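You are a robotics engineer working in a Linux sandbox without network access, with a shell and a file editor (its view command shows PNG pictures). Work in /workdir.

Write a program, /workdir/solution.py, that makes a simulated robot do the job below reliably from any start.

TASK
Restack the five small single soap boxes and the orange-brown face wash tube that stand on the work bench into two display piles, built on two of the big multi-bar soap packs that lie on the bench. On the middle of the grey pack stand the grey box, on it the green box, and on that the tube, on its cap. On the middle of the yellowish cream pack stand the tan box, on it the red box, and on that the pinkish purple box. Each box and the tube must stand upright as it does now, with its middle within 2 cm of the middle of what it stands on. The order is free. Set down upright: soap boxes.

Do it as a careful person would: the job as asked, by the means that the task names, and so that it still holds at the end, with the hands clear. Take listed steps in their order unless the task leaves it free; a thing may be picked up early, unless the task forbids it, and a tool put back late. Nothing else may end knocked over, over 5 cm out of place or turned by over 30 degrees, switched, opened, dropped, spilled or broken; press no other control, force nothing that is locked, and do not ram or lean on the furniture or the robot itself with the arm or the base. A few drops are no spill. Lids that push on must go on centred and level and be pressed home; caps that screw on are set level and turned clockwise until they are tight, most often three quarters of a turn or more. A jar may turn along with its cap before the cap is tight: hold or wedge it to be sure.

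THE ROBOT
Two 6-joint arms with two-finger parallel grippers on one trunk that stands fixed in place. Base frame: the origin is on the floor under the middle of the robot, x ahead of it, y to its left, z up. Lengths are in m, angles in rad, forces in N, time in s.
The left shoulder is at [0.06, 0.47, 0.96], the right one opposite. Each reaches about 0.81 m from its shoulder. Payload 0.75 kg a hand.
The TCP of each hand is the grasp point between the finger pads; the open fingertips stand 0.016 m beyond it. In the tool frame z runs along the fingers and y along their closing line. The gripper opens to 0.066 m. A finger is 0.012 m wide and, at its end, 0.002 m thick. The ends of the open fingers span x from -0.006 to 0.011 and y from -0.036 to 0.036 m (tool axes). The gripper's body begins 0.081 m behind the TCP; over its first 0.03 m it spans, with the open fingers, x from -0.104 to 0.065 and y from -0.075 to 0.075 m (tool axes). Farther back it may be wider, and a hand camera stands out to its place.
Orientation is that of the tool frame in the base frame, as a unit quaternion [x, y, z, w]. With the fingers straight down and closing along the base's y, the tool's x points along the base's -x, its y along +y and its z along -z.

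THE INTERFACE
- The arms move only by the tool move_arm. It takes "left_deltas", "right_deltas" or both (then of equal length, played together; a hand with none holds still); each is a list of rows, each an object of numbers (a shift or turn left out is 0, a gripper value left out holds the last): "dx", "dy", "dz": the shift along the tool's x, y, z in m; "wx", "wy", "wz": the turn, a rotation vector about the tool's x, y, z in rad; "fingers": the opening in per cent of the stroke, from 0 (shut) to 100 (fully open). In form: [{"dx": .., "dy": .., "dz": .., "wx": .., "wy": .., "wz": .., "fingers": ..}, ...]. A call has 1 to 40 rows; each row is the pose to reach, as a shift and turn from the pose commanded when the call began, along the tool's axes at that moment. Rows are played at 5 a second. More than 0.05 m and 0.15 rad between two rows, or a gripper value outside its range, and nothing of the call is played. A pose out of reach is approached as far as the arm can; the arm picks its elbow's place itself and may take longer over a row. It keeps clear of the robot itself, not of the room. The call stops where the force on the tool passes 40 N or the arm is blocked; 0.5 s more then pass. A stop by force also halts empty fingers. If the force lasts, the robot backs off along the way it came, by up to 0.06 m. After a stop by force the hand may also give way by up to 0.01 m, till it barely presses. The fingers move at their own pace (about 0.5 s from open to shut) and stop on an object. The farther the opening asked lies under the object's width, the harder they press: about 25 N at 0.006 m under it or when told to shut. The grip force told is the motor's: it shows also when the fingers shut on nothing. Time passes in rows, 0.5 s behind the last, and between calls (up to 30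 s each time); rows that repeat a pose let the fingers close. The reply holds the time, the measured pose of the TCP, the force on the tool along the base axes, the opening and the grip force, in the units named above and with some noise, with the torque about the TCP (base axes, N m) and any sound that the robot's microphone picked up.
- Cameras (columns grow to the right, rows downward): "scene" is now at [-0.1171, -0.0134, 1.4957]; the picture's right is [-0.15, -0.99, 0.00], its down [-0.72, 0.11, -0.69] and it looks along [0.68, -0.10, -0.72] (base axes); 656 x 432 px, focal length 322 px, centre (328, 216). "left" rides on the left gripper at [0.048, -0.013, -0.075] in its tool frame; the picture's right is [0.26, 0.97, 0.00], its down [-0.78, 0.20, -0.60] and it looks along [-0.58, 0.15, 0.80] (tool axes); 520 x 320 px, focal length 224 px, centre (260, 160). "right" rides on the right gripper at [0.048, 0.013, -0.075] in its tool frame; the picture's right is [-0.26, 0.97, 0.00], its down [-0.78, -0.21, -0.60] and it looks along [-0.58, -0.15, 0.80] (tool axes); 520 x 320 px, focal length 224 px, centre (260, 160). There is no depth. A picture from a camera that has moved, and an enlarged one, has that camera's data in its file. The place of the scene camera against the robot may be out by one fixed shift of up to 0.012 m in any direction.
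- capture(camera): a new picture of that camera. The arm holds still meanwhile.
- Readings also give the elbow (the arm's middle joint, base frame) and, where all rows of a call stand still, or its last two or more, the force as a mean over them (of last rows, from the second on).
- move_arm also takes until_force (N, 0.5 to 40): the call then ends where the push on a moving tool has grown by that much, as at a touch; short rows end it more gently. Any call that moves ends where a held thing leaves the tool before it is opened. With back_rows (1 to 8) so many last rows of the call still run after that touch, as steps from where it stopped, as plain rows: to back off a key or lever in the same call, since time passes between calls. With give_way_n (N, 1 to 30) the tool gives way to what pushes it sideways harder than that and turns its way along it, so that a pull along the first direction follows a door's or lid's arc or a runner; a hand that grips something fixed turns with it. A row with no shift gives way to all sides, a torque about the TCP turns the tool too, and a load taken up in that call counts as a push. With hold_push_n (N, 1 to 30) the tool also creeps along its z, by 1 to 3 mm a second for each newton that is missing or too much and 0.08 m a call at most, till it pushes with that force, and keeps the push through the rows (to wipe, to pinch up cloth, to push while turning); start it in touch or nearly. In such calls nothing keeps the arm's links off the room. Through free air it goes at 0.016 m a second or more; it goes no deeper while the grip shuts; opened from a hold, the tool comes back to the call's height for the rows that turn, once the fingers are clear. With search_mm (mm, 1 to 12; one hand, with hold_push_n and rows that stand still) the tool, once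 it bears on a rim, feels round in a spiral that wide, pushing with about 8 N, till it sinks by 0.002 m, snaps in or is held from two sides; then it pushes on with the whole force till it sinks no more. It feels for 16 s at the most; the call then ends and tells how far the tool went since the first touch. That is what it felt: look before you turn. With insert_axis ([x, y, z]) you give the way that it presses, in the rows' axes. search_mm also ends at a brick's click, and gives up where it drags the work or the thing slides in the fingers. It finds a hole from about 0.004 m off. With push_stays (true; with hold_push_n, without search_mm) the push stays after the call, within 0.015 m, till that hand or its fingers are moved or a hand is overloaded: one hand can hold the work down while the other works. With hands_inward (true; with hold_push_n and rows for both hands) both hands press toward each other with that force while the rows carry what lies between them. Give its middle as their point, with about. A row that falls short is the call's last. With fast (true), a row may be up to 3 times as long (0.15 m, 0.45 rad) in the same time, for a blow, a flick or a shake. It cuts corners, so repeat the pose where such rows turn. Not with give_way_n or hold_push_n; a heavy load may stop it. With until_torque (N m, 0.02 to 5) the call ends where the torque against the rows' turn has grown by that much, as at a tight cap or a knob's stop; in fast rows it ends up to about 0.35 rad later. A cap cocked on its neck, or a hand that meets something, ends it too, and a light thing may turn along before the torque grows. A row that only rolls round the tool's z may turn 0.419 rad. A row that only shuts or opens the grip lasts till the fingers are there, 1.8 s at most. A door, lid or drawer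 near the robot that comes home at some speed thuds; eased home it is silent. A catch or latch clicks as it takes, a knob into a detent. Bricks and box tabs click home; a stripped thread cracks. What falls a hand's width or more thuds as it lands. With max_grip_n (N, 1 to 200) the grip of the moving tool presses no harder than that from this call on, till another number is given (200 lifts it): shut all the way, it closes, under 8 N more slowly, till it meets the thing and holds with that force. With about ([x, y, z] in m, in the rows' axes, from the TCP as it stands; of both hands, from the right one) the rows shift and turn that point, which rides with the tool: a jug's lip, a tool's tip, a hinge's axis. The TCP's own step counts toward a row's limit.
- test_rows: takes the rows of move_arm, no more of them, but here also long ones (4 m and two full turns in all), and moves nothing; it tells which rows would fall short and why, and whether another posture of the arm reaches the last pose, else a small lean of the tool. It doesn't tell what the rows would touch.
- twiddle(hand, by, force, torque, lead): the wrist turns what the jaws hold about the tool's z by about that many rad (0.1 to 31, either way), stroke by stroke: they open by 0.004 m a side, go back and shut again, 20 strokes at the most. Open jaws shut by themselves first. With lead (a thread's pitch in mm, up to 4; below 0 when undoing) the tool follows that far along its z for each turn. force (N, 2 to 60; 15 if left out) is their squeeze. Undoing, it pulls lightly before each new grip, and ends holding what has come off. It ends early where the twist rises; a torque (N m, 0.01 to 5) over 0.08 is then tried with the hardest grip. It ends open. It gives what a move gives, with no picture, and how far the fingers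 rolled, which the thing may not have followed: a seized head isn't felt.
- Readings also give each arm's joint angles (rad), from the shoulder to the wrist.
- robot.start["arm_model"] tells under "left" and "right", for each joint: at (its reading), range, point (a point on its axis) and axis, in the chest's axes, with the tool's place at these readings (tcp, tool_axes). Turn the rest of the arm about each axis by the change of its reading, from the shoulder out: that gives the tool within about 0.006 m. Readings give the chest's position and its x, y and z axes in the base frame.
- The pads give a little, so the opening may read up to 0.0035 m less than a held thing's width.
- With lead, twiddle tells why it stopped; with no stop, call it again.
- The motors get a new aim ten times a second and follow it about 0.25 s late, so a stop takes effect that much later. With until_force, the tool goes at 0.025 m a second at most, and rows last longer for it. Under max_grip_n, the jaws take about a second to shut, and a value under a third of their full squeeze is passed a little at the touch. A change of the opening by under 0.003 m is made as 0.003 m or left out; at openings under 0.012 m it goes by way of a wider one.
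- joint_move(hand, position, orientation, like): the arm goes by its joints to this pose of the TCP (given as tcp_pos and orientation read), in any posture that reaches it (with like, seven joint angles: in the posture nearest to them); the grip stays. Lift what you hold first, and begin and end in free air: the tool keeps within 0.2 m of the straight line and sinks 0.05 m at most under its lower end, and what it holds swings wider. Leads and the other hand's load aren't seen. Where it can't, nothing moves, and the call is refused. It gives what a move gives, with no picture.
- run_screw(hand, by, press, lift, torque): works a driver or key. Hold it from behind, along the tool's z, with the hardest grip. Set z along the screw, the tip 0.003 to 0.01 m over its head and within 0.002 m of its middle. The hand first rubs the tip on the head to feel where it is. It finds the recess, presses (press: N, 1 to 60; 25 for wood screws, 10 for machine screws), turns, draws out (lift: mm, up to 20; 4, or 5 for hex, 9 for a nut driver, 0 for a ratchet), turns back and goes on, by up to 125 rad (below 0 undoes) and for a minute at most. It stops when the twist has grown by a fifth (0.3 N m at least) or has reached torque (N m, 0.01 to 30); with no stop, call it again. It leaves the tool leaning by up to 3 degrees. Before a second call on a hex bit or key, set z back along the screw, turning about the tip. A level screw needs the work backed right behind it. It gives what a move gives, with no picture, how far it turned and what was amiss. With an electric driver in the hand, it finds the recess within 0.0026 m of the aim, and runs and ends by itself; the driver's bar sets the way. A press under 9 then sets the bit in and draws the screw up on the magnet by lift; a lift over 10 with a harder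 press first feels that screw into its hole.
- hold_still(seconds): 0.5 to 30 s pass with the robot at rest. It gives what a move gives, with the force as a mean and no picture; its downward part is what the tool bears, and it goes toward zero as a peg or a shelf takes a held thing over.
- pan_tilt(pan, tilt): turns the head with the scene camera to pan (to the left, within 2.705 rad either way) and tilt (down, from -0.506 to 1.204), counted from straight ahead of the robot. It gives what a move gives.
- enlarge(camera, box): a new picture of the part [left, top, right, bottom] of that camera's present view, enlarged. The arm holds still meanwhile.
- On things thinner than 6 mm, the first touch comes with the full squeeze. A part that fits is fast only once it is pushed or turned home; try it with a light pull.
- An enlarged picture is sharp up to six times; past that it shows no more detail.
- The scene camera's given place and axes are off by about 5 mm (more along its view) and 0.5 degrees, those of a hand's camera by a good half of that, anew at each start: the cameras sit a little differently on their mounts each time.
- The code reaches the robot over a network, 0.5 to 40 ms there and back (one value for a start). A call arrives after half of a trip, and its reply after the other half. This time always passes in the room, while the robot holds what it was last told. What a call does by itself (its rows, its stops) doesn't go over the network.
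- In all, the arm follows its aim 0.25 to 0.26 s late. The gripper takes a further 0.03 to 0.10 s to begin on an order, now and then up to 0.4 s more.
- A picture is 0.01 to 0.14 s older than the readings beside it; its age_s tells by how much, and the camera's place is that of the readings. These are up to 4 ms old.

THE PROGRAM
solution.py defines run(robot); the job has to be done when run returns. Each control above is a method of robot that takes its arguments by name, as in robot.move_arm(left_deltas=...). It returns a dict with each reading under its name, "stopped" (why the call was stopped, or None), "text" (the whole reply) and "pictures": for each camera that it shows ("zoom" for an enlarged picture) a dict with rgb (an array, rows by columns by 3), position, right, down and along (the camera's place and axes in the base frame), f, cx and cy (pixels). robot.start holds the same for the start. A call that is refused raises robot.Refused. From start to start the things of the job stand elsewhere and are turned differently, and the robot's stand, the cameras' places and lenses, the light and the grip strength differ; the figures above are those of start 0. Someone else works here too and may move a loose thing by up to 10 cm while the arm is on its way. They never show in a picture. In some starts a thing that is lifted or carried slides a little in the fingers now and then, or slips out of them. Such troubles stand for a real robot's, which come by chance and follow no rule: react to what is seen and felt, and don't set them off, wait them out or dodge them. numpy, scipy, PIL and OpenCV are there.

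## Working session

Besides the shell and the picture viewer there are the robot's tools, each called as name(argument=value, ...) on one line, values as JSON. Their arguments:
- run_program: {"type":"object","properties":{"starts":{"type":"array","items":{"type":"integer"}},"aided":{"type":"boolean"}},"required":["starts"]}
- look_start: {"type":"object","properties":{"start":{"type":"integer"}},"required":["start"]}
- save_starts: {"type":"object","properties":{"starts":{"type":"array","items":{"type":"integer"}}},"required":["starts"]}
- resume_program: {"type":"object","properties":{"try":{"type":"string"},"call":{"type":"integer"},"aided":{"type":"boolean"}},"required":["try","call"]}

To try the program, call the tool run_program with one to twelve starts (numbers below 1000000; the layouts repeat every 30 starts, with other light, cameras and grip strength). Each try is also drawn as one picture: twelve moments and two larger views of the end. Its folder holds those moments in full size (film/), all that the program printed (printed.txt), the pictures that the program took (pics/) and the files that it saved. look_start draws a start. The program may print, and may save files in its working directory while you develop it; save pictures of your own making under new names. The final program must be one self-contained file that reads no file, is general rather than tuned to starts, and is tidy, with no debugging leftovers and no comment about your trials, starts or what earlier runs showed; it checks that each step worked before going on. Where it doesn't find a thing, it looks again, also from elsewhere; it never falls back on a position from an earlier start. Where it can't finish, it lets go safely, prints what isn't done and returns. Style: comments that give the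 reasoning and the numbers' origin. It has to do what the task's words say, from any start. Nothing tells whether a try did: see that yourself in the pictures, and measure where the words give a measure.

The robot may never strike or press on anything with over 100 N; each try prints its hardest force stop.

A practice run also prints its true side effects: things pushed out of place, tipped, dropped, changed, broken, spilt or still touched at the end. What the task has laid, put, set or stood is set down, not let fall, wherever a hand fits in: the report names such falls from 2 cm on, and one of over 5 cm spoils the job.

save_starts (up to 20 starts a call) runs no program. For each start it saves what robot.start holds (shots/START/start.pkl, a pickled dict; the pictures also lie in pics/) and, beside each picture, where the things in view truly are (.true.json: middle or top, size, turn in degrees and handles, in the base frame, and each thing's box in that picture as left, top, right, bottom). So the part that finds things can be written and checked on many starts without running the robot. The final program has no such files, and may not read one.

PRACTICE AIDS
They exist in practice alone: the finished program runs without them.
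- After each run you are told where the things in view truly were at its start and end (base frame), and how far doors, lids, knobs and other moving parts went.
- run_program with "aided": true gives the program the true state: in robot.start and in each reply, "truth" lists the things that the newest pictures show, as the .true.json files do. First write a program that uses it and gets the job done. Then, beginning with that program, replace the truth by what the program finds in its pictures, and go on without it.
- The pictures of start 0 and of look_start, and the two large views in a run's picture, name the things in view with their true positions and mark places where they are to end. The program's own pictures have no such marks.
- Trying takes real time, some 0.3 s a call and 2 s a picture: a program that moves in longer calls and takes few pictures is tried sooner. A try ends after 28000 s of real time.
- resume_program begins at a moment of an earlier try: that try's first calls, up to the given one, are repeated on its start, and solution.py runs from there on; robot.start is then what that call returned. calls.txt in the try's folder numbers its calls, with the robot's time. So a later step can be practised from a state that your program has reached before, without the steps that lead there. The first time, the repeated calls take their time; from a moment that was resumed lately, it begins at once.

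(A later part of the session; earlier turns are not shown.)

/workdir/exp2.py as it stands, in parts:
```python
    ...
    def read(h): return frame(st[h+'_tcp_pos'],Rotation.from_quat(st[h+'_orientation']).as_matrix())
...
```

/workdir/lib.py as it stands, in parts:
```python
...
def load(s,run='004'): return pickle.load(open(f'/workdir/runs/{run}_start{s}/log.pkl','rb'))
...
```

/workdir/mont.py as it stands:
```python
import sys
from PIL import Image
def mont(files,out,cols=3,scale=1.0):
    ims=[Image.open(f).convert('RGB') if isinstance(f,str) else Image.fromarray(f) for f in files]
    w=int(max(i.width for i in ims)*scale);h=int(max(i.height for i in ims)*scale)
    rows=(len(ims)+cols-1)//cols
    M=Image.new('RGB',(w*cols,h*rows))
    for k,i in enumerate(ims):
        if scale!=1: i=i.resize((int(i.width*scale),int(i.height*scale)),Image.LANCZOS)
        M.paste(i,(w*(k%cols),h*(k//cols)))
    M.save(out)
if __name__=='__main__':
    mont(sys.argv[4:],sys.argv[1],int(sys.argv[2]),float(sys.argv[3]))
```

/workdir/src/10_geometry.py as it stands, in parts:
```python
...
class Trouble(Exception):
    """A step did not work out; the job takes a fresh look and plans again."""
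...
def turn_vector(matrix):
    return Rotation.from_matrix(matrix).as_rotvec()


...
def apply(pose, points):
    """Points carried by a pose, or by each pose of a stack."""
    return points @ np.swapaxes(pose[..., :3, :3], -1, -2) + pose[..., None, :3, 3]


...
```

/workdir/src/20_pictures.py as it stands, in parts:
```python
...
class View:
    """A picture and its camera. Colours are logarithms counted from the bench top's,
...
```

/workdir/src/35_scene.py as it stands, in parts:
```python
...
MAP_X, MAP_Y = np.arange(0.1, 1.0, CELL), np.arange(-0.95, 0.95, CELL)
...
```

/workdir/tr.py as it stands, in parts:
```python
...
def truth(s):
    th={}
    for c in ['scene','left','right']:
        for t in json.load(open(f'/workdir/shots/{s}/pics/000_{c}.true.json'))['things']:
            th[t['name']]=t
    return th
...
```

```bash
cd /workdir; cat src/30_things.py
```

```text
# ---------------------------------------------------------------- things, and how they are seen

PRINT_SCALES = (0.002, 0.0009)          # the patterns repeat every 10 mm, letters are 1 mm strokes


class Thing:
    """One of the job's things: its form, its colours, where it is and the print seen on it."""

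    def __init__(self, name, size, shape, top, side):
        self.name, self.size, self.shape = name, np.array(size), shape
        self.colours = np.array([side, top])
        self.pose = None
        self.spots, self.spot_normals = shape.surface(0.011)
        self.skin, self.skin_normals = shape.surface(0.0016)
        self.print = np.zeros((len(self.skin), len(PRINT_SCALES)), np.float32)
        self.sharpness = np.zeros(len(self.skin))       # 0 where the print is not yet known

    @property
    def position(self):
        return self.pose[:3, 3]

    @property
    def is_tube(self):
        return self.name == "tube"


def job_things():
    """Sizes in m. Colours (lightness, redness, yellowness against the bench top) are the
    medians of a face that looks up and of one that looks sideways. The drawn outlines are a
    little smaller than the things: boxes have eased edges, packs lie in clear film."""
    box = (0.09, 0.037, 0.064), cuboid(0.0895, 0.0364, 0.0634)
    things = [
        Thing("red box", *box, (-0.26, 0.29, 0.25), (-0.79, 0.37, 0.29)),
        Thing("purple box", *box, (-0.16, 0.17, -0.04), (-0.65, 0.23, -0.02)),
        Thing("tan box", *box, (-0.17, 0.12, 0.23), (-0.59, 0.10, 0.25)),
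        Thing("green box", *box, (-0.06, -0.03, 0.17), (-0.51, -0.01, 0.19)),
        Thing("tube", (0.064, 0.044, 0.17), tube_shape(), (-0.35, 0.29, 0.33), (-0.70, 0.29, 0.33)),
        Thing("cream pack", (0.081, 0.138, 0.056), cuboid(0.078, 0.134, 0.055),
              (-0.19, 0.02, 0.10), (-0.48, 0.04, 0.17)),
        Thing("grey pack", (0.072, 0.132, 0.059), cuboid(0.069, 0.128, 0.058),
              (-0.20, 0.0, -0.02), (-0.50, 0.0, 0.0)),
        Thing("grey box", *box, (-0.03, -0.03, -0.02), (-0.68, -0.01, -0.01)),
    ]
    return {thing.name: thing for thing in things}


def unhidden(view, pose, others):
    """A picture that is 1 where neither the robot nor a nearer thing is in the way."""
    free = view.clear().copy()
    for other, where in others:
        corners = apply(where, other.shape.corners)
        nearer = np.linalg.norm(where[:3, 3] - view.eye) < np.linalg.norm(pose[:3, 3] - view.eye) - 1e-6
        if nearer and ((corners - view.eye) @ view.pose[:3, 2]).min() > 0.01:
            hull = cv2.convexHull(np.clip(view.project(corners), -1e4, 1e4).astype(np.int32))
            cv2.fillConvexPoly(free, hull, 0)
    return free


def facing(view, pose, points, normals):
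    """Cosine between the faces' normals and the way to the camera."""
    return (unit(view.eye - apply(pose, points)) * (normals @ np.swapaxes(pose[..., :3, :3], -1, -2))).sum(-1)


def likeness(features, colour):
    """0 to 1: how well features agree with a colour. The bare bench is as pale as
    some of the things, but those are printed all over."""
    vivid = np.hypot(*colour[1:])
    off = ((features[..., 0] - colour[0]) / 0.25) ** 2
    off += ((features[..., 1:3] - colour[1:]) ** 2).sum(-1) / (0.028 + 0.17 * vivid) ** 2
    return np.exp(-off / 2) * np.clip((features[..., 3] - 0.015) / 0.025 + (vivid > 0.3), 0, 1)


def likeness_maps(view, thing, scale):
    """Pictures of the likeness to the thing's side, to its top and to either."""
    if thing.name not in view.cache:
        side, top = (likeness(view.features(scale), colour) for colour in thing.colours)
        maps = np.dstack([side, top, np.maximum(side, top)]).astype(np.float32)
        view.cache[thing.name] = np.where(view.clear()[..., None] > 0, maps, np.float32(0.3))
    return view.cache[thing.name]


def colour_score(view, thing, poses, scale):
    """For each pose, the share of the thing's seen faces that shows its colours."""
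    maps, scores = likeness_maps(view, thing, scale), []
    for some in np.array_split(poses, len(poses) // 500 + 1):
        pixels = view.project(apply(some, thing.spots))
        weight = np.maximum(facing(view, some, thing.spots, thing.spot_normals), 0)
        side, top, _ = np.moveaxis(sample(maps, pixels), -1, 0)
        value = np.where(some[:, 2, :3] @ thing.spot_normals.T > 0.7, top, side)
        scores.append((np.where(view.holds(pixels), value, 0.2) * weight).sum(1) / weight.sum(1))
    return np.concatenate(scores)


def edge_points(view, thing, pose, step):
    """Points on the thing's seen edges, their pixels, the ways along and (outward) across
    the edges in the picture, and which of them are outline."""
    points, ways, outline = thing.shape.edges(pose, view.eye, step)
    pixels = view.project(apply(pose, points))
    along = unit(view.project(apply(pose, points + 1e-4 * ways)) - pixels)
    across = along[:, ::-1] * [1, -1]
    across *= np.where(((pixels - pixels.mean(0)) * across).sum(1, keepdims=True) < 0, -1, 1)
    return points, pixels, along, across, outline


def outline_score(view, thing, pose, poses, width, scale, free=None):
    """For each of the poses near pose: how much of its edges the picture shows within width,
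    and how much more of the thing's colours lie just inside its outline than outside."""
    points, _, along, across, outline = edge_points(view, thing, pose, 0.005)
    near = view.scale(pose[:3, 3])
    reach = max(width * near, 0.8)
    image = view.blurred(0.6 * reach)
    pixels = view.project(apply(poses, points))
    # A true edge keeps its sign over some millimetres; the print's little steps do not.
    step = contrast(sum(sample(image, pixels + k * near * along + reach * across)
                        - sample(image, pixels + k * near * along - reach * across)
                        for k in (-0.003, 0, 0.003)) / 3)
    seen = view.holds(pixels) * sample(view.clear() if free is None else free, pixels)
    edges = (seen * step / (step + 0.2) + (1 - seen) * 0.25).mean(-1)
    alike = likeness_maps(view, thing, scale)[..., 2].copy()
    rim, out = pixels[:, outline], near * across[outline]
    drop = seen[:, outline] * (sample(alike, rim - 0.005 * out) - sample(alike, rim + 0.008 * out))
    return edges + 0.5 * drop.mean(-1)


def known_print(view, thing, pose, stride=1):
    """Indices of the learnt skin points that face the camera."""
    known = np.flatnonzero(thing.sharpness > 0)[::stride]
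    return known[facing(view, pose, thing.skin[known], thing.skin_normals[known]) > 0.25]


def print_score(view, thing, pose, poses, level, free=None):
    """For each of the poses near pose, the correlation of the learnt print with the
    picture and the area of print (m^2) that it rests on."""
    known = known_print(view, thing, pose, 3)
    image = view.detail(PRINT_SCALES[level] * view.scale(pose[:3, 3]))
    pixels = view.project(apply(poses, thing.skin[known]))
    seen = view.holds(pixels) * sample(view.clear() if free is None else free, pixels)
    value, learnt = sample(image, pixels), thing.print[known, level]
    norm = np.sqrt((seen * value ** 2).sum(-1) * (seen * learnt ** 2).sum(-1))
    return (seen * value * learnt).sum(-1) / (norm + 5), seen.sum(-1) * 3 * 0.0016 ** 2


def learn_print(view, thing, pose, others):
    """Keep the print of those parts of the thing that this view shows best so far."""
    pixels = view.project(apply(pose, thing.skin))
    scale = view.scale(pose[:3, 3])
    margin = 2 * int(0.002 * scale) + 1
    free = cv2.erode(unhidden(view, pose, others), np.ones((margin, margin), np.uint8))
    cosine = facing(view, pose, thing.skin, thing.skin_normals)
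    sharpness = np.where(cosine > 0.25, cosine * scale, 0) * view.holds(pixels) * (sample(free, pixels) > 0.99)
    better = sharpness > 1.6 * thing.sharpness
    if better.any():
        for level, size in enumerate(PRINT_SCALES):
            thing.print[better, level] = sample(view.detail(size * scale), pixels[better])
        thing.sharpness[better] = sharpness[better]


def misfit(view, thing, pose, others, reach):
    """A function that tells how badly a pose within reach of this one explains the picture:
    the gaps from the thing's edges to the picture's, and the differences of the print."""
    scale, free = view.scale(pose[:3, 3]), unhidden(view, pose, others)
    points, pixels, along, across, _ = edge_points(view, thing, pose, 0.003)
    seen = view.holds(pixels) & (sample(free, pixels) > 0.99)
    points, pixels, along, across = points[seen], pixels[seen], along[seen], across[seen]
    radius = max(2, int(round(reach * scale)))
    offsets = np.arange(-radius - 2, radius + 3)
    lines = pixels[:, None] + offsets[:, None] * across[:, None]
    profile = np.mean([sample(view.blurred(0.7), lines + k * scale * along[:, None])
                       for k in span(0.0012, 0.0006)], axis=0)
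    strength, offsets = contrast(profile[:, 2:] - profile[:, :-2]), offsets[1:-1]
    best = (strength * np.exp(-0.5 * (offsets / radius) ** 2))[:, 1:-1].argmax(1) + 1
    before, peak, after = (strength[np.arange(len(best)), best + k] for k in (-1, 0, 1))
    fraction = np.clip(0.5 * (before - after) / np.minimum(before - 2 * peak + after, -1e-6), -1, 1)
    found = pixels + (offsets[best] + fraction)[:, None] * across
    weight = peak / (peak + 0.1) / (0.4 + 0.3 * radius)

    level = 0 if reach > 0.002 else 1
    known = known_print(view, thing, pose, 2)
    pixels = view.project(apply(pose, thing.skin[known]))
    known = known[view.holds(pixels) & (sample(free, pixels) > 0.99)]
    image = view.detail(PRINT_SCALES[level] * scale) if len(known) else view.clear()
    skin, learnt = thing.skin[known], thing.print[known, level]

    def residuals(trial):
        gaps = ((view.project(apply(trial, points)) - found) * across).sum(1) * weight
        prints = smooth_sample(image, view.project(apply(trial, skin))) - learnt
        return np.r_[0.5 * gaps / np.sqrt(1 + np.abs(gaps)), 0.3 * prints]   # far gaps count little
    return residuals


def smooth_sample(image, pixels):
    """As sample, but free of its 1/32 pixel steps, so that it can be differentiated."""
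    return map_coordinates(image, pixels[:, ::-1].T, order=1, mode="nearest")


def fit(sights, poses_of, spread, start=None, reaches=(0.003, 0.0015, 0.001)):
    """The parameters that best explain the sights, a list of (view, thing, others).
    poses_of gives a pose for each sight; spread is how far from zero a parameter may be expected."""
    values = np.zeros(len(spread)) if start is None else start
    for reach in reaches:
        terms = [misfit(view, thing, pose, others, reach)
                 for (view, thing, others), pose in zip(sights, poses_of(values))]

        def residuals(trial):
            return np.concatenate([term(pose) for term, pose in zip(terms, poses_of(trial))] + [trial / spread])

        values = least_squares(residuals, values, x_scale=spread, max_nfev=8, xtol=1e-3).x
    return values


def peaks(scores, places, count, apart):
    """Indices of the best scores whose places lie apart from each other."""
    chosen, scores = [], scores.astype(float)
    while len(chosen) < count and np.isfinite(scores.max()):
        chosen.append(scores.argmax())
        scores[np.linalg.norm(places - places[chosen[-1]], axis=1) < apart] = -np.inf
    return chosen


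def slide(values):
    """The step of a thing that moves by x, y and yaw on a level face."""
    values = np.asarray(values, float)
    return np.concatenate([values[..., :2], np.zeros(values.shape[:-1] + (3,)), values[..., 2:]], -1)


def rest_height(thing, axes):
    return -(thing.shape.corners @ axes[2]).min()


def search_bench(view, thing, rest, places, known):
    """Likely poses of the thing at any of the places, lying as rest has it: (score, pose), best
    first. known are the other things with their poses: it cannot be where they are."""
    places = places + rest_height(thing, rest) * UP
    scale = view.scale(np.array([0.47, 0.0, BENCH_Z]))
    for other, where in known:
        local = np.abs(apply(np.linalg.inv(where), places))
        places = places[(local > other.size / 2 + 0.015).any(1)]
    alike = sample(blur(likeness_maps(view, thing, scale)[..., 2], 0.012 * scale), view.project(places))
    places = places[alike >= max(np.sort(alike)[-2000:][0], 0.4 * alike.max())]
    laid = frame((0, 0, 0), rest)
    poses = nudge(laid, np.c_[np.repeat(places, 6, 0), np.zeros((6 * len(places), 2)),
                              np.tile(np.arange(6) * np.pi / 6, len(places))])
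    results = []
    for index in peaks(colour_score(view, thing, poses, scale), poses[:, :3, 3], 5, 0.04):
        pose = poses[index]
        for shift, step, yaws, width in ((0.02, 0.004, span(np.pi / 2, np.pi / 18), 0.003),
                                         (0.006, 0.002, span(0.2, 0.05), 0.0018),
                                         (0.002, 0.001, span(0.04, 0.02), 0.0012)):
            trials = []
            for turned in nudge(pose, slide(grid([0], [0], yaws))):
                near = nudge(turned, slide(grid(span(shift, step), span(shift, step), [0])))
                scores = outline_score(view, thing, turned, near, width, scale)
                trials.append((scores.max(), near[scores.argmax()]))
            scores, best = map(np.array, zip(*trials))
            scores = scores + 0.5 * colour_score(view, thing, best, scale)
            pose = best[scores.argmax()]
        results.append((scores.max(), pose))
    return sorted(results, key=lambda result: -result[0])


def agreement(view, thing, pose, others):
    """How well the picture bears the pose out: the print's correlation, the area of print
    that was seen (m^2) and the outline's score."""
    free = unhidden(view, pose, others)
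    match, area = print_score(view, thing, pose, pose[None], 1, free)
    outline = outline_score(view, thing, pose, pose[None], 0.001, view.scale(pose[:3, 3]), free)
    return float(match[0]), float(area[0]), float(outline[0])


def confirms(match, outline):
    """A true pose gives the print a correlation of 0.5 to 0.9, a false one under 0.3;
    where little print shows, a crisp outline makes up for it."""
    return match + max(0.0, outline - 0.5) > 0.45


def track(view, thing, guess, reach, others, spread, about=None):
    """The thing's pose, sought up to reach to either side of the guess as the camera sees it.
    spread is the doubt in the guess (shifts, and turns about that point), for what the
    picture leaves open."""
    about = guess[:3, 3] if about is None else about
    distance = np.linalg.norm(guess[:3, 3] - view.eye)
    ray = (guess[:3, 3] - view.eye) / distance
    side = unit(np.cross(ray, view.pose[:3, 1]))
    swings = np.array([side, np.cross(ray, side)]) / distance
    scale, free = view.scale(guess[:3, 3]), unhidden(view, guess, others)

    def around(pose, shift, step, width):
        turns = grid(span(shift, step), span(shift, step)) @ swings
        poses = nudge(pose, np.c_[0 * turns, turns], view.eye)
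        return poses, (outline_score(view, thing, pose, poses, width, scale, free)
                       + print_score(view, thing, pose, poses, 0, free)[0])

    poses, scores = around(guess, reach, 0.0025, 0.003)
    scores += 0.5 * colour_score(view, thing, poses, scale)
    depths = [0] if distance > 0.5 or reach < 0.01 else span(0.012, 0.012)   # from afar depth hardly shows
    found = []
    for index in peaks(scores, poses[:, :3, 3], 3, 0.008):
        trials = []
        for depth, roll in grid(depths, span(0.06, 0.06)):
            near, values = around(nudge(poses[index], np.r_[depth * ray, roll * ray]), 0.003, 0.0015, 0.002)
            trials.append((values.max(), near[values.argmax()]))
        start = difference(guess, max(trials, key=lambda trial: trial[0])[1], about)
        step = fit([(view, thing, others)], lambda step: [nudge(guess, step, about)], spread, start)
        match, _, outline = agreement(view, thing, nudge(guess, step, about), others)
        found.append((match + outline, nudge(guess, step, about)))
        if match > 0.6:
            break
    return max(found, key=lambda result: result[0])[1]


def settle_on_level(view, thing, pose, others):
    """The pose refined by shifts and turns on the level face that the thing stands on."""
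    return nudge(pose, slide(fit([(view, thing, others)], lambda step: [nudge(pose, slide(step))],
                                 np.array([0.01, 0.01, 0.1]))))
```

```bash
cd /workdir; cat src/35_scene.py src/40_arm.py; cat lib.py t10.py
```

```text
# ---------------------------------------------------------------- the bench as the head sees it

HEAD_TILT = 0.8                         # centres the reachable part of the bench
CELL = 0.01
MAP_X, MAP_Y = np.arange(0.1, 1.0, CELL), np.arange(-0.95, 0.95, CELL)
FOUND = 0.8     # outline and colour score: true finds reach 0.9 to 1.4, look-alikes 0.6 to 0.8


class Scene:
    """Where the job's things are, what else is on the bench, and the pictures that tell."""

    def __init__(self, robot):
        self.robot = robot
        self.things = job_things()
        self.correction = np.eye(4)     # of the scene camera's given pose
        self.white = self.plain = self.clutter = self.on_bench = self.bare = None
        self.walls = BENCH_Y

    def placed(self, but=None):
        return [(thing, thing.pose) for thing in self.things.values()
                if thing.pose is not None and thing is not but]

    def aim_head(self, pan=0.0):
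        self.robot.pan_tilt(pan=pan, tilt=HEAD_TILT)
        self.robot.hold_still(seconds=0.5)
        self.plain = View(self.robot.capture(camera="scene")["pictures"]["scene"], self.correction, self.white)

    def enlarged(self, middle, width):
        size = np.array([width, width * self.plain.size[1] / self.plain.size[0]])
        corner = np.round(np.clip(middle - size / 2, 0, self.plain.size - size))
        box = np.r_[corner, corner + np.round(size)]
        return self.robot.enlarge(camera="scene", box=[int(side) for side in box])["pictures"]["zoom"]

    def close_up(self, thing, pose, margin=0.02):
        """The thing and margin around it, enlarged by up to six times."""
        pixels = self.plain.project(apply(pose, thing.shape.corners))
        size = np.ptp(pixels, axis=0) + 2 * margin * self.plain.scale(pose[:3, 3])
        width = max(110, int(size[0]), int(size[1] * self.plain.size[0] / self.plain.size[1]))
        return View(self.enlarged((pixels.min(0) + pixels.max(0)) / 2, width), self.correction, self.white)

    def overview(self):
        """A strip across the whole bench, joined from three enlargements."""
        row = self.plain.project(np.array([0.46, 0.0, BENCH_Z + 0.03]))[1]
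        tiles = [self.enlarged(np.array([column, row]), 287) for column in (143.5, 325.5, 507.5)]
        lefts = [int(round(tiles[0]["cx"] - tile["cx"])) for tile in tiles]
        height, width = tiles[0]["rgb"].shape[:2]
        strip = np.zeros((height, lefts[-1] + width, 3), np.uint8)
        for left, tile in zip(lefts, tiles):
            strip[:, left:left + width] = tile["rgb"]
        view = View(dict(tiles[0], rgb=strip), self.correction, self.white)
        self.white = view.white
        self.map_bench(view)
        return view

    def map_bench(self, view):
        """The bench's outline is the hull of the largest bare (pale, grey, unprinted) patch."""
        light, red, yellow, busy = np.moveaxis(view.features(view.scale(np.array([0.47, 0, BENCH_Z]))), -1, 0)
        view.bare = ((light > -0.35) & (np.hypot(red, yellow) < 0.05) & (busy < 0.035)).astype(np.uint8)
        pixels = view.project(grid(MAP_X, MAP_Y, [BENCH_Z]))
        self.bare = (sample(view.bare, pixels) * view.holds(pixels)).reshape(len(MAP_X), -1)
        patches = cv2.morphologyEx(self.bare, cv2.MORPH_OPEN, np.ones((3, 3), np.uint8))
        _, labels, stats, _ = cv2.connectedComponentsWithStats(patches, connectivity=4)
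        if len(stats) < 2:
            raise Trouble("the bench is not in sight")
        cells = np.argwhere(labels == 1 + stats[1:, cv2.CC_STAT_AREA].argmax())
        self.walls = MAP_Y[cells[:, 1].min()], MAP_Y[cells[:, 1].max()]
        cells = np.r_[cells, np.c_[np.full(len(cells), len(MAP_X) - 1), cells[:, 1]]]   # it goes on behind
        hull = cv2.convexHull(cells[:, ::-1].astype(np.int32))
        self.on_bench = cv2.fillConvexPoly(np.zeros_like(self.bare), hull, 1)

    def map_clutter(self, view):
        """How high other things may reach over each cell: as far up from the bench as the
        line of sight keeps meeting something that is neither bare bench nor of the job."""
        scale = view.scale(np.array([0.47, 0, BENCH_Z]))
        ours = np.zeros_like(view.bare)
        for thing, pose in self.placed():
            cv2.fillConvexPoly(ours, cv2.convexHull(view.project(apply(pose, thing.shape.corners)).astype(np.int32)), 1)
        shadow = np.ones((int(0.024 * scale),) * 2, np.uint8)
        scratch = np.ones((int(0.012 * scale),) * 2, np.uint8)
        other = cv2.morphologyEx((1 - view.bare) * (1 - cv2.dilate(ours, shadow)), cv2.MORPH_OPEN, scratch)
        pixels = view.project(grid(MAP_X, MAP_Y, BENCH_Z + np.arange(0, 0.3, CELL)))
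        filled = sample(other, pixels).reshape(len(MAP_X), len(MAP_Y), -1)
        heights = np.cumprod(filled, axis=2).sum(2) * CELL * cv2.erode(self.on_bench, np.ones((7, 7), np.uint8))
        # Distance to the nearest filled cell, for each cell of the room over the bench.
        levels = np.arange(0, 0.6, CELL)
        self.clutter = (distance_transform_edt(levels >= heights[..., None] - CELL / 2) - 1) * CELL

    def look_up(self, table, points):
        """The entries of a table over MAP_X, MAP_Y (and the heights) at these points."""
        cells = np.round((points - [MAP_X[0], MAP_Y[0], BENCH_Z]) / CELL).astype(int)[..., :table.ndim]
        return table[tuple(np.moveaxis(np.clip(cells, 0, np.array(table.shape) - 1), -1, 0))]

    def find(self, thing, overview, rests):
        """Seek the thing all over the bench and check the likeliest places from close up.
        Sets its pose, or None; returns the close-up."""
        known, found = self.placed(thing), []
        places = grid(np.arange(*BENCH_X, 0.007), np.arange(*BENCH_Y, 0.007), [BENCH_Z])
        places = places[self.look_up(self.on_bench, places) > 0]
        for rest in rests:
            results = search_bench(overview, thing, rest, places, known)
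            for score, pose in [result for result in results[:2] if result[0] > results[0][0] - 0.15]:
                view = self.close_up(thing, pose)
                pose = settle_on_level(view, thing, pose, known)
                scale, free = view.scale(pose[:3, 3]), unhidden(view, pose, known)
                score = (outline_score(view, thing, pose, pose[None], 0.001, scale, free)[0]
                         + 0.5 * colour_score(view, thing, pose[None], scale)[0])
                found.append((score, pose, view))
            if found and max(result[0] for result in found) > 1.05:     # beyond doubt
                break
        score, pose, view = max(found, key=lambda result: result[0], default=(0, None, None))
        thing.pose, thing.score = (pose if score > FOUND else None), score
        return view

    def calibrate(self, views):
        """The camera's height and level are given some 10 mm and 0.5 degrees off, which would
        skew the piles. The boxes' known size and upright stand show both errors."""
        things = [thing for thing, _ in self.placed() if thing.name.endswith("box")]
        eye = self.plain.eye

        def moved(values):      # the bench as seen from the given pose of the camera
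            return nudge(np.eye(4), np.r_[0, 0, values[:3], 0], eye)

        def stands(values):
            return [nudge(thing.pose, slide(step)) for thing, step in zip(things, values[3:].reshape(-1, 3))]

        values = fit([(views[thing.name], thing, self.placed()) for thing in things],
                     lambda values: [moved(values) @ pose for pose in stands(values)],
                     np.r_[0.008, 0.004, 0.004, np.tile([0.03, 0.03, 0.1], len(things))],
                     reaches=(0.002, 0.0012, 0.001, 0.001))
        change = np.linalg.inv(moved(values))
        self.correction = change @ self.correction
        for view in [self.plain, *views.values()]:
            view.pose = change @ view.pose
        for thing, pose in self.placed():
            middle = apply(change, thing.position[None])[0]
            ray = middle - self.plain.eye
            thing.pose = frame(middle + ray * (pose[2, 3] - middle[2]) / ray[2], pose[:3, :3])
        return change

    def first_survey(self):
        """Find everything standing upright, true the camera, and learn the things' print."""
        overview = self.overview()
        views = {name: self.find(thing, overview, [np.eye(3)]) for name, thing in self.things.items()}
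        views = {name: view for name, view in views.items() if self.things[name].pose is not None}
        overview.pose = self.calibrate(views) @ overview.pose
        for name, view in views.items():
            thing = self.things[name]
            thing.pose = settle_on_level(view, thing, thing.pose, self.placed())
            learn_print(view, thing, thing.pose, self.placed())
        self.map_bench(overview)
        self.map_clutter(overview)

    def still_there(self, thing):
        """True if a close-up shows the thing where it was (its pose is refined then), False
        if it shows something else there, None if too little of the place is in sight."""
        view, others = self.close_up(thing, thing.pose), self.placed(thing)
        pose = settle_on_level(view, thing, thing.pose, others)
        match, area, outline = agreement(view, thing, pose, others)
        thing.score = (match, area, outline)
        if area < 4e-4:
            return None
        if not confirms(match, outline):
            return False
        if area > 1.5e-3:
            thing.pose = pose
        return True


# ---------------------------------------------------------------- the arms

def tool_axes(heading, lean):
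    """Fingers leaning from straight down toward the heading, and closing level."""
    return turn(heading * UP) @ turn([0, np.pi - lean, 0])


class Links:
    """An arm's kinematics, from the model that the robot gives of itself."""

    def __init__(self, model, chest):
        points = np.array(model["point"])
        self.shoulder = points[1] + chest
        self.upper = np.linalg.norm(points[3] - points[1])
        self.fore = np.linalg.norm(points[5] - points[3])
        self.hand = np.linalg.norm(model["tcp"] - points[5])
        # The upper arm is cranked: it leans forward by this much when its joint reads zero.
        self.crank = np.arccos(unit(points[3] - points[1])[2]) * np.sign(
            np.cross(UP, points[3] - points[1]) @ model["axis"][1]) - model["at"][1]
        self.low, self.high = np.delete(model["range"], 2, axis=0).T

    def solve(self, poses):
        """Joint angles (elbow up, wrist bent down), elbow and wrist for a stack of tool poses."""
        wrist = poses[..., :3, 3] - self.hand * poses[..., :3, 2]
        x, y, z = np.moveaxis(wrist - self.shoulder, -1, 0)
        swing, stretch = np.arctan2(y, x), np.sqrt(x * x + y * y + z * z)
        bend = np.arccos(np.clip((stretch ** 2 - self.upper ** 2 - self.fore ** 2)
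                                 / (2 * self.upper * self.fore), -1, 1))
        lift = np.arctan2(np.hypot(x, y), z) - np.arctan2(self.fore * np.sin(bend),
                                                          self.upper + self.fore * np.cos(bend))
        swung = turn(swing[..., None] * UP)
        elbow = self.shoulder + self.upper * (swung @ turn(lift[..., None] * [0, 1, 0]))[..., 2]
        local = np.swapaxes(swung @ turn((lift + bend)[..., None] * [0, 1, 0]), -1, -2) @ poses[..., :3, :3]
        angles = np.stack([swing, lift - self.crank, bend + self.crank,
                           np.arctan2(local[..., 1, 2], local[..., 0, 2]),
                           np.arccos(np.clip(local[..., 2, 2], -1, 1)),
                           np.arctan2(local[..., 2, 1], -local[..., 2, 0])], -1)
        return angles, elbow, wrist

    def forward(self, angles):
        swing, lift, bend, roll, pitch, spin = angles
        upper = turn(swing * UP) @ turn([0, lift + self.crank, 0])
        fore = upper @ turn([0, bend - self.crank, 0])
        axes = fore @ turn(roll * UP) @ turn([0, pitch, 0]) @ turn(spin * UP)
        return frame(self.shoulder + self.upper * upper[:, 2] + self.fore * fore[:, 2]
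                     + self.hand * axes[:, 2], axes)


import glob,pickle
for _f in sorted(glob.glob('/workdir/src/[0-9]*.py')): exec(compile(open(_f).read(),_f,'exec'))
from mont import mont
def load(s,run='004'): return pickle.load(open(f'/workdir/runs/{run}_start{s}/log.pkl','rb'))
def tframe(t): return frame(t['centre'],turn([0,0,np.radians(t['yaw'])]))
def draw(view,shape,T,img,col=(0,255,0)):
    P,D,_=shape.edges(T,view.eye,0.002)
    for u,v in view.project(apply(T,P)):
        if 0<=u<img.shape[1]-1 and 0<=v<img.shape[0]-1: img[int(round(v)),int(round(u))]=col
    return img
TRUE={'grey pack':'dusty rose soap pack','cream pack':'dusty lemon soap pack','grey box':'menthol soap box','green box':'aloe soap box','tube':'clay face wash tube','tan box':'shea soap box','red box':'tulsi soap box','purple box':'honey soap box'}
def mosaic(pics):
    x0=[int(round(pics[0]['cx']-p['cx'])) for p in pics]
    rgb=np.zeros((pics[0]['rgb'].shape[0],x0[-1]+656,3),np.uint8)
    for p,x in zip(pics,x0): rgb[:,x:x+656]=p['rgb']
    return dict(pics[0],rgb=rgb)
# survey against stored pictures: zooms are cut from the stored close-ups
from lib import *
import time,sys
CAM=pickle.load(open('cam2.pkl','rb'));np.set_printoptions(suppress=True,linewidth=200,precision=1)
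class Fake:
    def __init__(s,L): s.L=L
    def pan_tilt(s,**k):pass
    def hold_still(s,**k):pass
    def capture(s,**k):return s.L[2][1]
    def enlarge(s,camera,box):
        c=s.L[2][1]['pictures']['scene'];k=656/(box[2]-box[0]);o=dict(c,f=c['f']*k,cx=(c['cx']-box[0])*k,cy=(c['cy']-box[1])*k)
        out=np.zeros((432,656,3),np.uint8)
        for p in [c]+[r['pictures']['zoom'] for t,r,_ in s.L if t=='tile' or (t.startswith('obj') and k>3)]:
            a=o['f']/p['f'];M=np.array([[a,0,o['cx']-.5-a*(p['cx']-.5)],[0,a,o['cy']-.5-a*(p['cy']-.5)]])
            cv2.warpAffine(p['rgb'],M,(656,432),out,cv2.INTER_CUBIC,cv2.BORDER_TRANSPARENT)
        return {'pictures':{'zoom':dict(o,rgb=out)}}
if __name__=='__main__':
  ims=[];SC={}
  for s in range(12):
    L=load(s);TR={t['name']:t for t in L[2][1]['truth']};S=Scene(Fake(L));t0=time.time();S.aim_head();S.first_survey()
    C=CAM[s]@np.linalg.inv(S.plain.pose)
    E=np.array([(C@t.pose-tframe(TR[TRUE[n]]))[:3,3]*1e3 if t.pose is not None else [999]*3 for n,t in S.things.items()])
    print(s,'score',np.round([t.score for t in S.things.values()],2).tolist(),'err z',E[:,2].mean().round(1),'tilt %.2f'%np.degrees(tilt(C)),'max',np.abs(E-E.mean(0)).max().round(1),np.round(S.walls,2).tolist(),'%.0fs'%(time.time()-t0))
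    h=(S.clutter<0).sum(2);im=np.dstack([np.clip(h*12,0,255),S.on_bench*60,S.bare*80]).astype(np.uint8)[::-1,::-1];ims.append(im.copy())
  mont(ims,'pics/a.png',4,2.5)
```

View /workdir/start0/pics/000_scene.png

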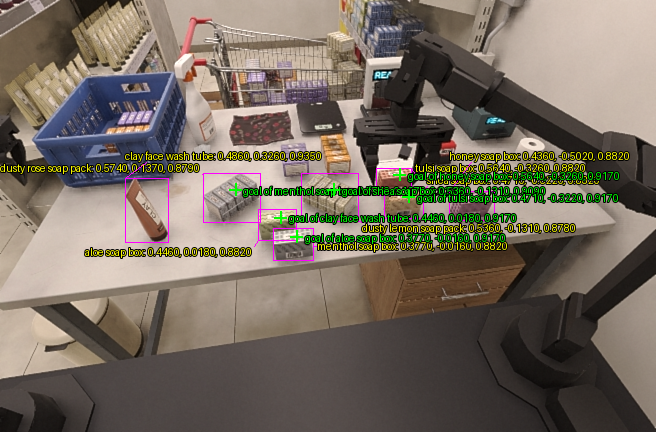

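```bash
cd /workdir; cat exp2.py; cat tr.py mont.py; cat t8.py; ls runs; ls runs/005_start4
```

```text
import pickle
def run(robot):
    st=dict(robot.start);LOG=[]
    def rec(tag,r,**k):
        st.update({a:v for a,v in r.items() if a!='pictures'});LOG.append((tag,dict(r),dict(st,pictures=None,**k)));return r
    def read(h): return frame(st[h+'_tcp_pos'],Rotation.from_quat(st[h+'_orientation']).as_matrix())
    aim={h:read(h) for h in('left','right')}
    def go(h,T,tag='mv',speed=0.03,**kw):
        d=np.r_[(T[:3,3]-aim[h][:3,3])@aim[h][:3,:3],turn_vector(aim[h][:3,:3].T@T[:3,:3])]
        n=int(max(np.linalg.norm(d[:3])/speed,np.linalg.norm(d[3:])/.12))+1
        rows=[dict(zip(['dx','dy','dz','wx','wy','wz'],map(float,d*(i+1)/n)),**kw) for i in range(n)]
        old=aim[h];aim[h]=T
        return rec(tag,robot.move_arm(**{h+'_deltas':rows}),aim=T,old=old,hand=h)
    go('right',frame([.26,-.47,1.16],tool_axes(0,0)))
    rec('pt',robot.pan_tilt(pan=0.0,tilt=0.7));c=rec('cap',robot.capture(camera='scene'))['pictures']['scene'];v=View(c)
    for hd,ln,p,f in[(0,0,[.3,.1,1.12],100),(-np.pi/2,0,[.3,.05,1.12],100),(-np.pi/2,1.0,[.35,.05,1.10],100),(-.2,0.6,[.38,.1,1.12],55)]:
        go('left',frame(p,tool_axes(hd,ln)),fingers=f)
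        u,w=v.project(apply(read('left'),np.array([[0,0,-.08]]))[0])
        rec('grip',robot.enlarge(camera='scene',box=[int(u-110),int(w-72),int(u+110),int(w+72)]))
    rng=np.random.default_rng(0)
    for p,hd,ln in[([.45,.15,1.08],-1.57,.5),([.55,.12,1.1],-.7,.8),([.6,.05,1.09],-.7,1.1)]:
        T0=frame(p,tool_axes(hd,ln));go('left',T0)
        for k in range(14):
            T=shifted(T0,rng.normal(size=3)*(0.012 if k<7 else 0.003));go('left',T,'jit',0.015)
            if k in(3,10):
                rec('hold',robot.hold_still(seconds=1.0),aim=T,old=T,hand='left');rec('hold',robot.hold_still(seconds=3.0),aim=T,old=T,hand='left')
    pickle.dump((LOG,robot.start['arm_model']),open('log.pkl','wb'))
import json,pickle
def truth(s):
    th={}
    for c in ['scene','left','right']:
        for t in json.load(open(f'/workdir/shots/{s}/pics/000_{c}.true.json'))['things']:
            th[t['name']]=t
    return th
def start(s): return pickle.load(open(f'/workdir/shots/{s}/start.pkl','rb'))
import sys
from PIL import Image
def mont(files,out,cols=3,scale=1.0):
    ims=[Image.open(f).convert('RGB') if isinstance(f,str) else Image.fromarray(f) for f in files]
    w=int(max(i.width for i in ims)*scale);h=int(max(i.height for i in ims)*scale)
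    rows=(len(ims)+cols-1)//cols
    M=Image.new('RGB',(w*cols,h*rows))
    for k,i in enumerate(ims):
        if scale!=1: i=i.resize((int(i.width*scale),int(i.height*scale)),Image.LANCZOS)
        M.paste(i,(w*(k%cols),h*(k//cols)))
    M.save(out)
if __name__=='__main__':
    mont(sys.argv[4:],sys.argv[1],int(sys.argv[2]),float(sys.argv[3]))
from lib import *
import time,sys
CAM=pickle.load(open('cam2.pkl','rb'));np.set_printoptions(suppress=True,linewidth=200)
OUT=[]
for s in range(12):
    L=load(s);TR={t['name']:t for t in L[2][1]['truth']};TH=job_things()
    w=View(L[2][1]['pictures']['scene']).white
    for n,th in TH.items(): th.pose=tframe(TR[TRUE[n]])
    al=[(t,t.pose) for t in TH.values()]
    for n,th in TH.items():
        r=[r for t,r,_ in L if t=='obj '+TRUE[n]][0];v=View(r['pictures']['zoom'],white=w);v.pose=CAM[s];learn_print(v,th,th.pose,al)
    k=0
    for tag,r,st in L:
        if not tag.startswith('hand'):continue
        h=tag[5:];n=['grey box','green box','tan box','red box'][k];k+=1;th=TH[n];v=View(r['pictures'][h]);t0=time.time()
        if not v.holds(v.project(th.position)-[0,30]): continue
        T=track(v,th,th.pose,0.04,al,np.r_[[.03]*3,[.08]*3]);a1=agreement(v,th,T,al)
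        H=frame(st[h+'_tcp_pos'],Rotation.from_quat(st[h+'_orientation']).as_matrix())
        C=T@np.linalg.inv(th.pose);e1=difference(H,np.linalg.inv(C)@H)
        seen=[t for t in TH.values() if v.holds(v.project(t.position)) and np.linalg.norm(t.position-v.eye)<.55]
        def poses_of(x): C=H@np.linalg.inv(nudge(H,x));return [C@t.pose for t in seen]
        x=e1
        for reaches in((0.006,0.003),(0.0015,0.001)):
            oth=list(zip(seen,poses_of(x)));x=fit([(v,t,oth) for t in seen],poses_of,np.r_[[.01]*3,[.06]*3],x,reaches)
        oth=list(zip(seen,poses_of(x)));a=[agreement(v,t,p,oth)[0] for t,p in oth]
        f=lambda e:'%5.1f %5.1f %5.1f | %4.1f %4.1f %4.1f'%(*(e[:3]*1e3),*np.degrees(e[3:]@H[:3,:3]))
        print(s,h[0],f(e1),'%.2f'%a1[0],' all:',f(x),np.round(a,1),'%.1fs'%(time.time()-t0))
003_start0
004_start0
004_start1
004_start10
004_start11
004_start2
004_start3
004_start4
004_start5
004_start6
004_start7
004_start8
004_start9
005_start4
005_start6
calls.txt
film
film.png
log.pkl
pics
printed.txt
solution.py
```

```bash
cd /workdir; export OMP_NUM_THREADS=1 OPENBLAS_NUM_THREADS=1
python - <<'E'
import re
s=open('src/35_scene.py').read()
a=s.index('        _, labels, stats, _ = cv2.connectedComponentsWithStats')
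b=s.index('        self.walls = MAP_Y')
s=s[:a]+'''        _, labels = cv2.connectedComponents(patches, connectivity=4)
        middle = labels[np.ix_((MAP_X > 0.45) & (MAP_X < 0.7), np.abs(MAP_Y) < 0.55)]
        large = [label for label in np.unique(middle[middle > 0]) if (middle == label).sum() > 40]
        if not large:
            raise Trouble("the bench is not in sight")
        cells = np.argwhere(np.isin(labels, large))
'''+s[b:]
s=s.replace("the hull of the largest bare (pale, grey, unprinted) patch.","the hull of the bare (pale, grey, unprinted) patches\n        that reach into the middle of the work area.")
open('src/35_scene.py','w').write(s)
E
python t10.py
python - <<'E'
from tr import *
import collections
for s in [0,1,5,7]:
    print(s)
    for n,t in truth(s).items():
        c=t.get('centre',t.get('top'))
        print('  ',n,{k:v for k,v in t.items() if k not in('name','box')})
E
```

```text
0 score [1.35, 1.26, 1.25, 1.15, 1.16, 1.24, 1.06, 1.24] err z -0.4 tilt 0.04 max 1.2 [-0.86, 0.67] 11s
1 score [1.44, 1.29, 1.32, 1.18, 1.13, 1.03, 0.99, 1.27] err z 0.7 tilt 0.22 max 1.6 [-0.74, 0.78] 12s
2 score [1.36, 1.07, 1.14, 1.2, 1.0, 1.03, 0.96, 1.09] err z 9.9 tilt 0.35 max 6.5 [-0.82, 0.68] 9s
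3 score [1.45, 1.3, 1.36, 1.26, 1.2, 1.08, 1.08, 1.25] err z 1.0 tilt 0.14 max 1.1 [-0.73, 0.79] 10s
4 score [1.45, 1.08, 1.3, 1.21, 1.21, 1.25, 1.11, 1.29] err z 5.5 tilt 0.30 max 4.1 [-0.82, 0.69] 8s
5 score [1.41, 1.26, 1.22, 1.29, 1.08, 1.15, 1.07, 1.29] err z 5.0 tilt 0.41 max 4.6 [-0.82, 0.7] 9s
6 score [1.43, 1.3, 1.2, 1.07, 1.02, 1.11, 1.1, 1.37] err z 1.2 tilt 0.23 max 1.0 [-0.83, 0.71] 9s
7 score [1.38, 1.25, 1.27, 1.15, 1.06, 1.02, 0.95, 1.35] err z 10.4 tilt 0.34 max 7.0 [-0.81, 0.71] 10s
8 score [1.42, 1.24, 1.2, 1.2, 1.14, 0.91, 1.11, 1.18] err z 6.3 tilt 0.20 max 5.5 [-0.87, 0.63] 9s
9 score [1.4, 1.31, 1.39, 1.29, 1.15, 1.19, 1.09, 1.31] err z 7.4 tilt 0.24 max 4.9 [-0.76, 0.75] 7s
10 score [1.36, 1.18, 1.21, 1.2, 1.07, 1.06, 1.03, 1.31] err z 9.2 tilt 0.15 max 4.8 [-0.67, 0.82] 8s
11 score [1.44, 1.25, 1.35, 1.35, 0.96, 1.07, 1.02, 1.22] err z 0.3 tilt 0.11 max 1.1 [-0.78, 0.74] 8s
0
   menthol soap box {'centre': [0.377, -0.016, 0.882], 'size': [0.09, 0.037, 0.064], 'yaw': 90.0, 'tilt': 0, 'foot_top_z': [0.85, 0.914]}
   dusty rose soap pack {'centre': [0.574, 0.137, 0.879], 'size': [0.072, 0.132, 0.059], 'yaw': 41.0, 'tilt': 0, 'foot_top_z': [0.85, 0.909]}
   shea soap box {'centre': [0.471, -0.322, 0.882], 'size': [0.09, 0.037, 0.064], 'yaw': 90.0, 'tilt': 0, 'foot_top_z': [0.85, 0.914]}
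   dusty lemon soap pack {'centre': [0.536, -0.131, 0.878], 'size': [0.081, 0.138, 0.056], 'yaw': 138.0, 'tilt': 0, 'foot_top_z': [0.85, 0.906]}
   aloe soap box {'centre': [0.446, 0.018, 0.882], 'size': [0.09, 0.037, 0.064], 'yaw': 90.0, 'tilt': 0, 'foot_top_z': [0.85, 0.914]}
   tulsi soap box {'centre': [0.564, -0.326, 0.882], 'size': [0.09, 0.037, 0.064], 'yaw': 90.0, 'tilt': 0, 'foot_top_z': [0.85, 0.914]}
   honey soap box {'centre': [0.436, -0.502, 0.882], 'size': [0.09, 0.037, 0.064], 'yaw': 90.0, 'tilt': 0, 'foot_top_z': [0.85, 0.914]}
   clay face wash tube {'centre': [0.486, 0.326, 0.935], 'size': [0.064, 0.044, 0.17], 'yaw': -5.0, 'tilt': 0, 'foot_top_z': [0.85, 1.02]}
1
   menthol soap box {'centre': [0.385, 0.236, 0.882], 'size': [0.09, 0.037, 0.064], 'yaw': 90.0, 'tilt': 0, 'foot_top_z': [0.85, 0.914]}
   dusty rose soap pack {'centre': [0.476, 0.096, 0.879], 'size': [0.072, 0.132, 0.059], 'yaw': 117.0, 'tilt': 0, 'foot_top_z': [0.85, 0.909]}
   shea soap box {'centre': [0.388, -0.039, 0.882], 'size': [0.09, 0.037, 0.064], 'yaw': 90.0, 'tilt': 0, 'foot_top_z': [0.85, 0.914]}
   dusty lemon soap pack {'centre': [0.5, -0.134, 0.878], 'size': [0.081, 0.138, 0.056], 'yaw': 3.0, 'tilt': 0, 'foot_top_z': [0.85, 0.906]}
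   aloe soap box {'centre': [0.528, 0.317, 0.882], 'size': [0.09, 0.037, 0.064], 'yaw': 90.0, 'tilt': 0, 'foot_top_z': [0.85, 0.914]}
   tulsi soap box {'centre': [0.4, -0.205, 0.882], 'size': [0.09, 0.037, 0.064], 'yaw': 90.0, 'tilt': 0, 'foot_top_z': [0.85, 0.914]}
   honey soap box {'centre': [0.4, -0.32, 0.882], 'size': [0.09, 0.037, 0.064], 'yaw': 90.0, 'tilt': 0, 'foot_top_z': [0.85, 0.914]}
   clay face wash tube {'centre': [0.528, 0.401, 0.935], 'size': [0.064, 0.044, 0.17], 'yaw': -170.0, 'tilt': 0, 'foot_top_z': [0.85, 1.02]}
   dusty aqua soap pack {'centre': [0.67, 0.1, 0.878], 'size': [0.081, 0.102, 0.056], 'yaw': 90.0, 'tilt': 0, 'foot_top_z': [0.85, 0.906]}
5
   menthol soap box {'centre': [0.384, 0.073, 0.882], 'size': [0.09, 0.037, 0.064], 'yaw': 90.0, 'tilt': 0, 'foot_top_z': [0.85, 0.914]}
   dusty rose soap pack {'centre': [0.497, -0.039, 0.879], 'size': [0.072, 0.132, 0.059], 'yaw': 121.0, 'tilt': 0, 'foot_top_z': [0.85, 0.909]}
   shea soap box {'centre': [0.308, -0.195, 0.882], 'size': [0.09, 0.037, 0.064], 'yaw': 90.0, 'tilt': 0, 'foot_top_z': [0.85, 0.914]}
   dusty lemon soap pack {'centre': [0.5, -0.17, 0.878], 'size': [0.081, 0.138, 0.056], 'yaw': 90.0, 'tilt': 0, 'foot_top_z': [0.85, 0.906]}
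   aloe soap box {'centre': [0.354, 0.197, 0.882], 'size': [0.09, 0.037, 0.064], 'yaw': 90.0, 'tilt': 0, 'foot_top_z': [0.85, 0.914]}
   tulsi soap box {'centre': [0.515, -0.344, 0.882], 'size': [0.09, 0.037, 0.064], 'yaw': 90.0, 'tilt': 0, 'foot_top_z': [0.85, 0.914]}
   honey soap box {'centre': [0.385, -0.48, 0.882], 'size': [0.09, 0.037, 0.064], 'yaw': 90.0, 'tilt': 0, 'foot_top_z': [0.85, 0.914]}
   clay face wash tube {'centre': [0.444, 0.366, 0.935], 'size': [0.064, 0.044, 0.17], 'yaw': -105.0, 'tilt': 0, 'foot_top_z': [0.85, 1.02]}
   shelf care card {'centre': [0.62, -0.32, 0.85], 'size': [0.127, 0.076, 0.0], 'yaw': -90.0, 'tilt': 0, 'foot_top_z': [0.85, 0.85]}
7
   menthol soap box {'centre': [0.367, 0.015, 0.882], 'size': [0.09, 0.037, 0.064], 'yaw': 90.0, 'tilt': 0, 'foot_top_z': [0.85, 0.914]}
   dusty rose soap pack {'centre': [0.476, 0.051, 0.879], 'size': [0.072, 0.132, 0.059], 'yaw': 115.0, 'tilt': 0, 'foot_top_z': [0.85, 0.909]}
   shea soap box {'centre': [0.321, -0.178, 0.882], 'size': [0.09, 0.037, 0.064], 'yaw': 90.0, 'tilt': 0, 'foot_top_z': [0.85, 0.914]}
   dusty lemon soap pack {'centre': [0.488, -0.132, 0.878], 'size': [0.081, 0.138, 0.056], 'yaw': 22.0, 'tilt': 0, 'foot_top_z': [0.85, 0.906]}
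   aloe soap box {'centre': [0.392, 0.293, 0.882], 'size': [0.09, 0.037, 0.064], 'yaw': 90.0, 'tilt': 0, 'foot_top_z': [0.85, 0.914]}
   tulsi soap box {'centre': [0.318, -0.373, 0.882], 'size': [0.09, 0.037, 0.064], 'yaw': 90.0, 'tilt': 0, 'foot_top_z': [0.85, 0.914]}
   honey soap box {'centre': [0.436, -0.391, 0.882], 'size': [0.09, 0.037, 0.064], 'yaw': 90.0, 'tilt': 0, 'foot_top_z': [0.85, 0.914]}
   clay face wash tube {'centre': [0.476, 0.358, 0.935], 'size': [0.064, 0.044, 0.17], 'yaw': 67.0, 'tilt': 0, 'foot_top_z': [0.85, 1.02]}
```

```bash
cd /workdir; export OMP_NUM_THREADS=1 OPENBLAS_NUM_THREADS=1; cat t9.py; python - <<'E'
from lib import *
CAM=pickle.load(open('cam2.pkl','rb'));np.set_printoptions(suppress=True,linewidth=200,precision=1)
for s in range(12):
    L=load(s);v=View(L[2][1]['pictures']['scene'])
    C=CAM[s]@np.linalg.inv(v.pose)
    p=np.array([[.47,0,.88]])
    print(s,(apply(C,p)-p)*1e3,np.degrees(turn_vector(C[:3,:3])).round(2).tolist(),(CAM[s][:3,3]-v.eye)*1e3, v.focal)
print([t for t,_,_ in L])
E
```

```text
from lib import *
np.set_printoptions(suppress=True,linewidth=200,precision=1)
CAM=pickle.load(open('cam2.pkl','rb'));ims=[]
for s in[4,6]:
    L,M=load(s,'005');K=Links(M['left'],np.array([0,0,.96]))
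    if s==4:print(K.upper,K.fore,K.hand,K.crank,K.low,K.high)
    prev=None
    for tag,r,st in L:
        H=frame(st['left_tcp_pos'],Rotation.from_quat(st['left_orientation']).as_matrix())
        q=K.solve(H)[0]
        if tag in('jit','hold','mv') and st['hand']=='left':
            qa=K.solve(st['aim'])[0]
            if s==4 or tag=='hold':print(tag.ljust(4),'cmd',((qa-K.solve(st['old'])[0])*1e3).round().astype(int)[:5],'lag',((qa-q)*1e3).round().astype(int),'mm',(st['aim']-H)[:3,3]*1e3,np.array(st['left_ft_force']).round().astype(int))
        if tag=='grip' and s==4:
            pic=r['pictures']['zoom'];v=View(pic,white=0);img=pic['rgb'].copy();img=(255*(img/255.)**.55).astype(np.uint8)
            v.pose=shifted(v.pose,np.array([-3.7,3.5,2.8])*1e-3)
            w=st['left_grip_width']/2
            for lo,hi,col in[((-.03,-.075,-.111),(.03,.075,-.081),(0,255,0)),((-.104,-.025,-.16),(-.05,.025,-.10),(255,0,0)),((.035,-.025,-.09),(.065,0,-.06),(255,255,0)),((-.006,w,-.02),(.011,w+.003,.016),(0,255,255)),((-.015,-w-.035,-.081),(.02,-w,-.05),(255,0,255))]:
                lo,hi=np.array(lo),np.array(hi);draw(v,cuboid(*(hi-lo)),H@frame((lo+hi)/2),img,col)
            ims.append(img)
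    print(np.abs(np.abs(q)-np.abs(np.delete(st['left_joint angles'],2))).max()*1e3,difference(H,K.forward(q))*1e3)
mont(ims,'pics/a.png',2,1.4)
0 [[  2.1 -15.2  -3.6]] [-0.1, -0.04, -0.58] [ 1.7 -8.3 -4. ] 321.5
1 [[12.2  9.6  1.6]] [0.45, -0.07, -0.07] [11.5  5.5  0.9] 318.1
2 [[ 7.8  3.6 10.3]] [0.11, -0.34, -0.22] [4.1 4.6 6.8] 326.0
3 [[5.5 4.3 1.5]] [-0.23, 0.04, 0.07] [5.9 6.1 1.8] 309.3
4 [[-0.5 -0.7  5.8]] [-0.05, -0.3, -0.35] [-3.7  3.5  2.8] 273.2
5 [[-14.9   0.6   4.8]] [-0.21, 0.36, 0.61] [-11.   -3.3   8.4] 258.0
6 [[-3.8  1.7  1.4]] [0.02, 0.23, 0.05] [-1.3  1.   3.7] 260.2
7 [[ 5.  -5.3 11. ]] [-0.09, -0.33, -0.19] [ 1.4 -2.4  7.6] 310.4
8 [[-4.2  4.6  6.8]] [0.18, 0.1, -0.36] [-3.1  6.3  7.8] 292.3
9 [[-4.7 -4.   7.7]] [-0.17, -0.17, 0.08] [-6.5 -3.   6. ] 301.0
10 [[5.5 9.6 9.3]] [-0.06, 0.14, 0.23] [ 7.   7.9 10.7] 327.0
11 [[ 7.5  2.8 -0.2]] [0.19, 0.14, 0.38] [ 9.  -3.1  1.2] 279.2
['park', 'pt', 'cap', 'tile', 'tile', 'tile', 'obj menthol soap box', 'obj dusty rose soap pack', 'obj shea soap box', 'obj dusty lemon soap pack', 'obj aloe soap box', 'obj tulsi soap box', 'obj honey soap box', 'obj clay face wash tube', 'mv', 'hand left', 'mv', 'hand left', 'mv', 'mv', 'hand right', 'mv', 'hand right', 'mv']
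```

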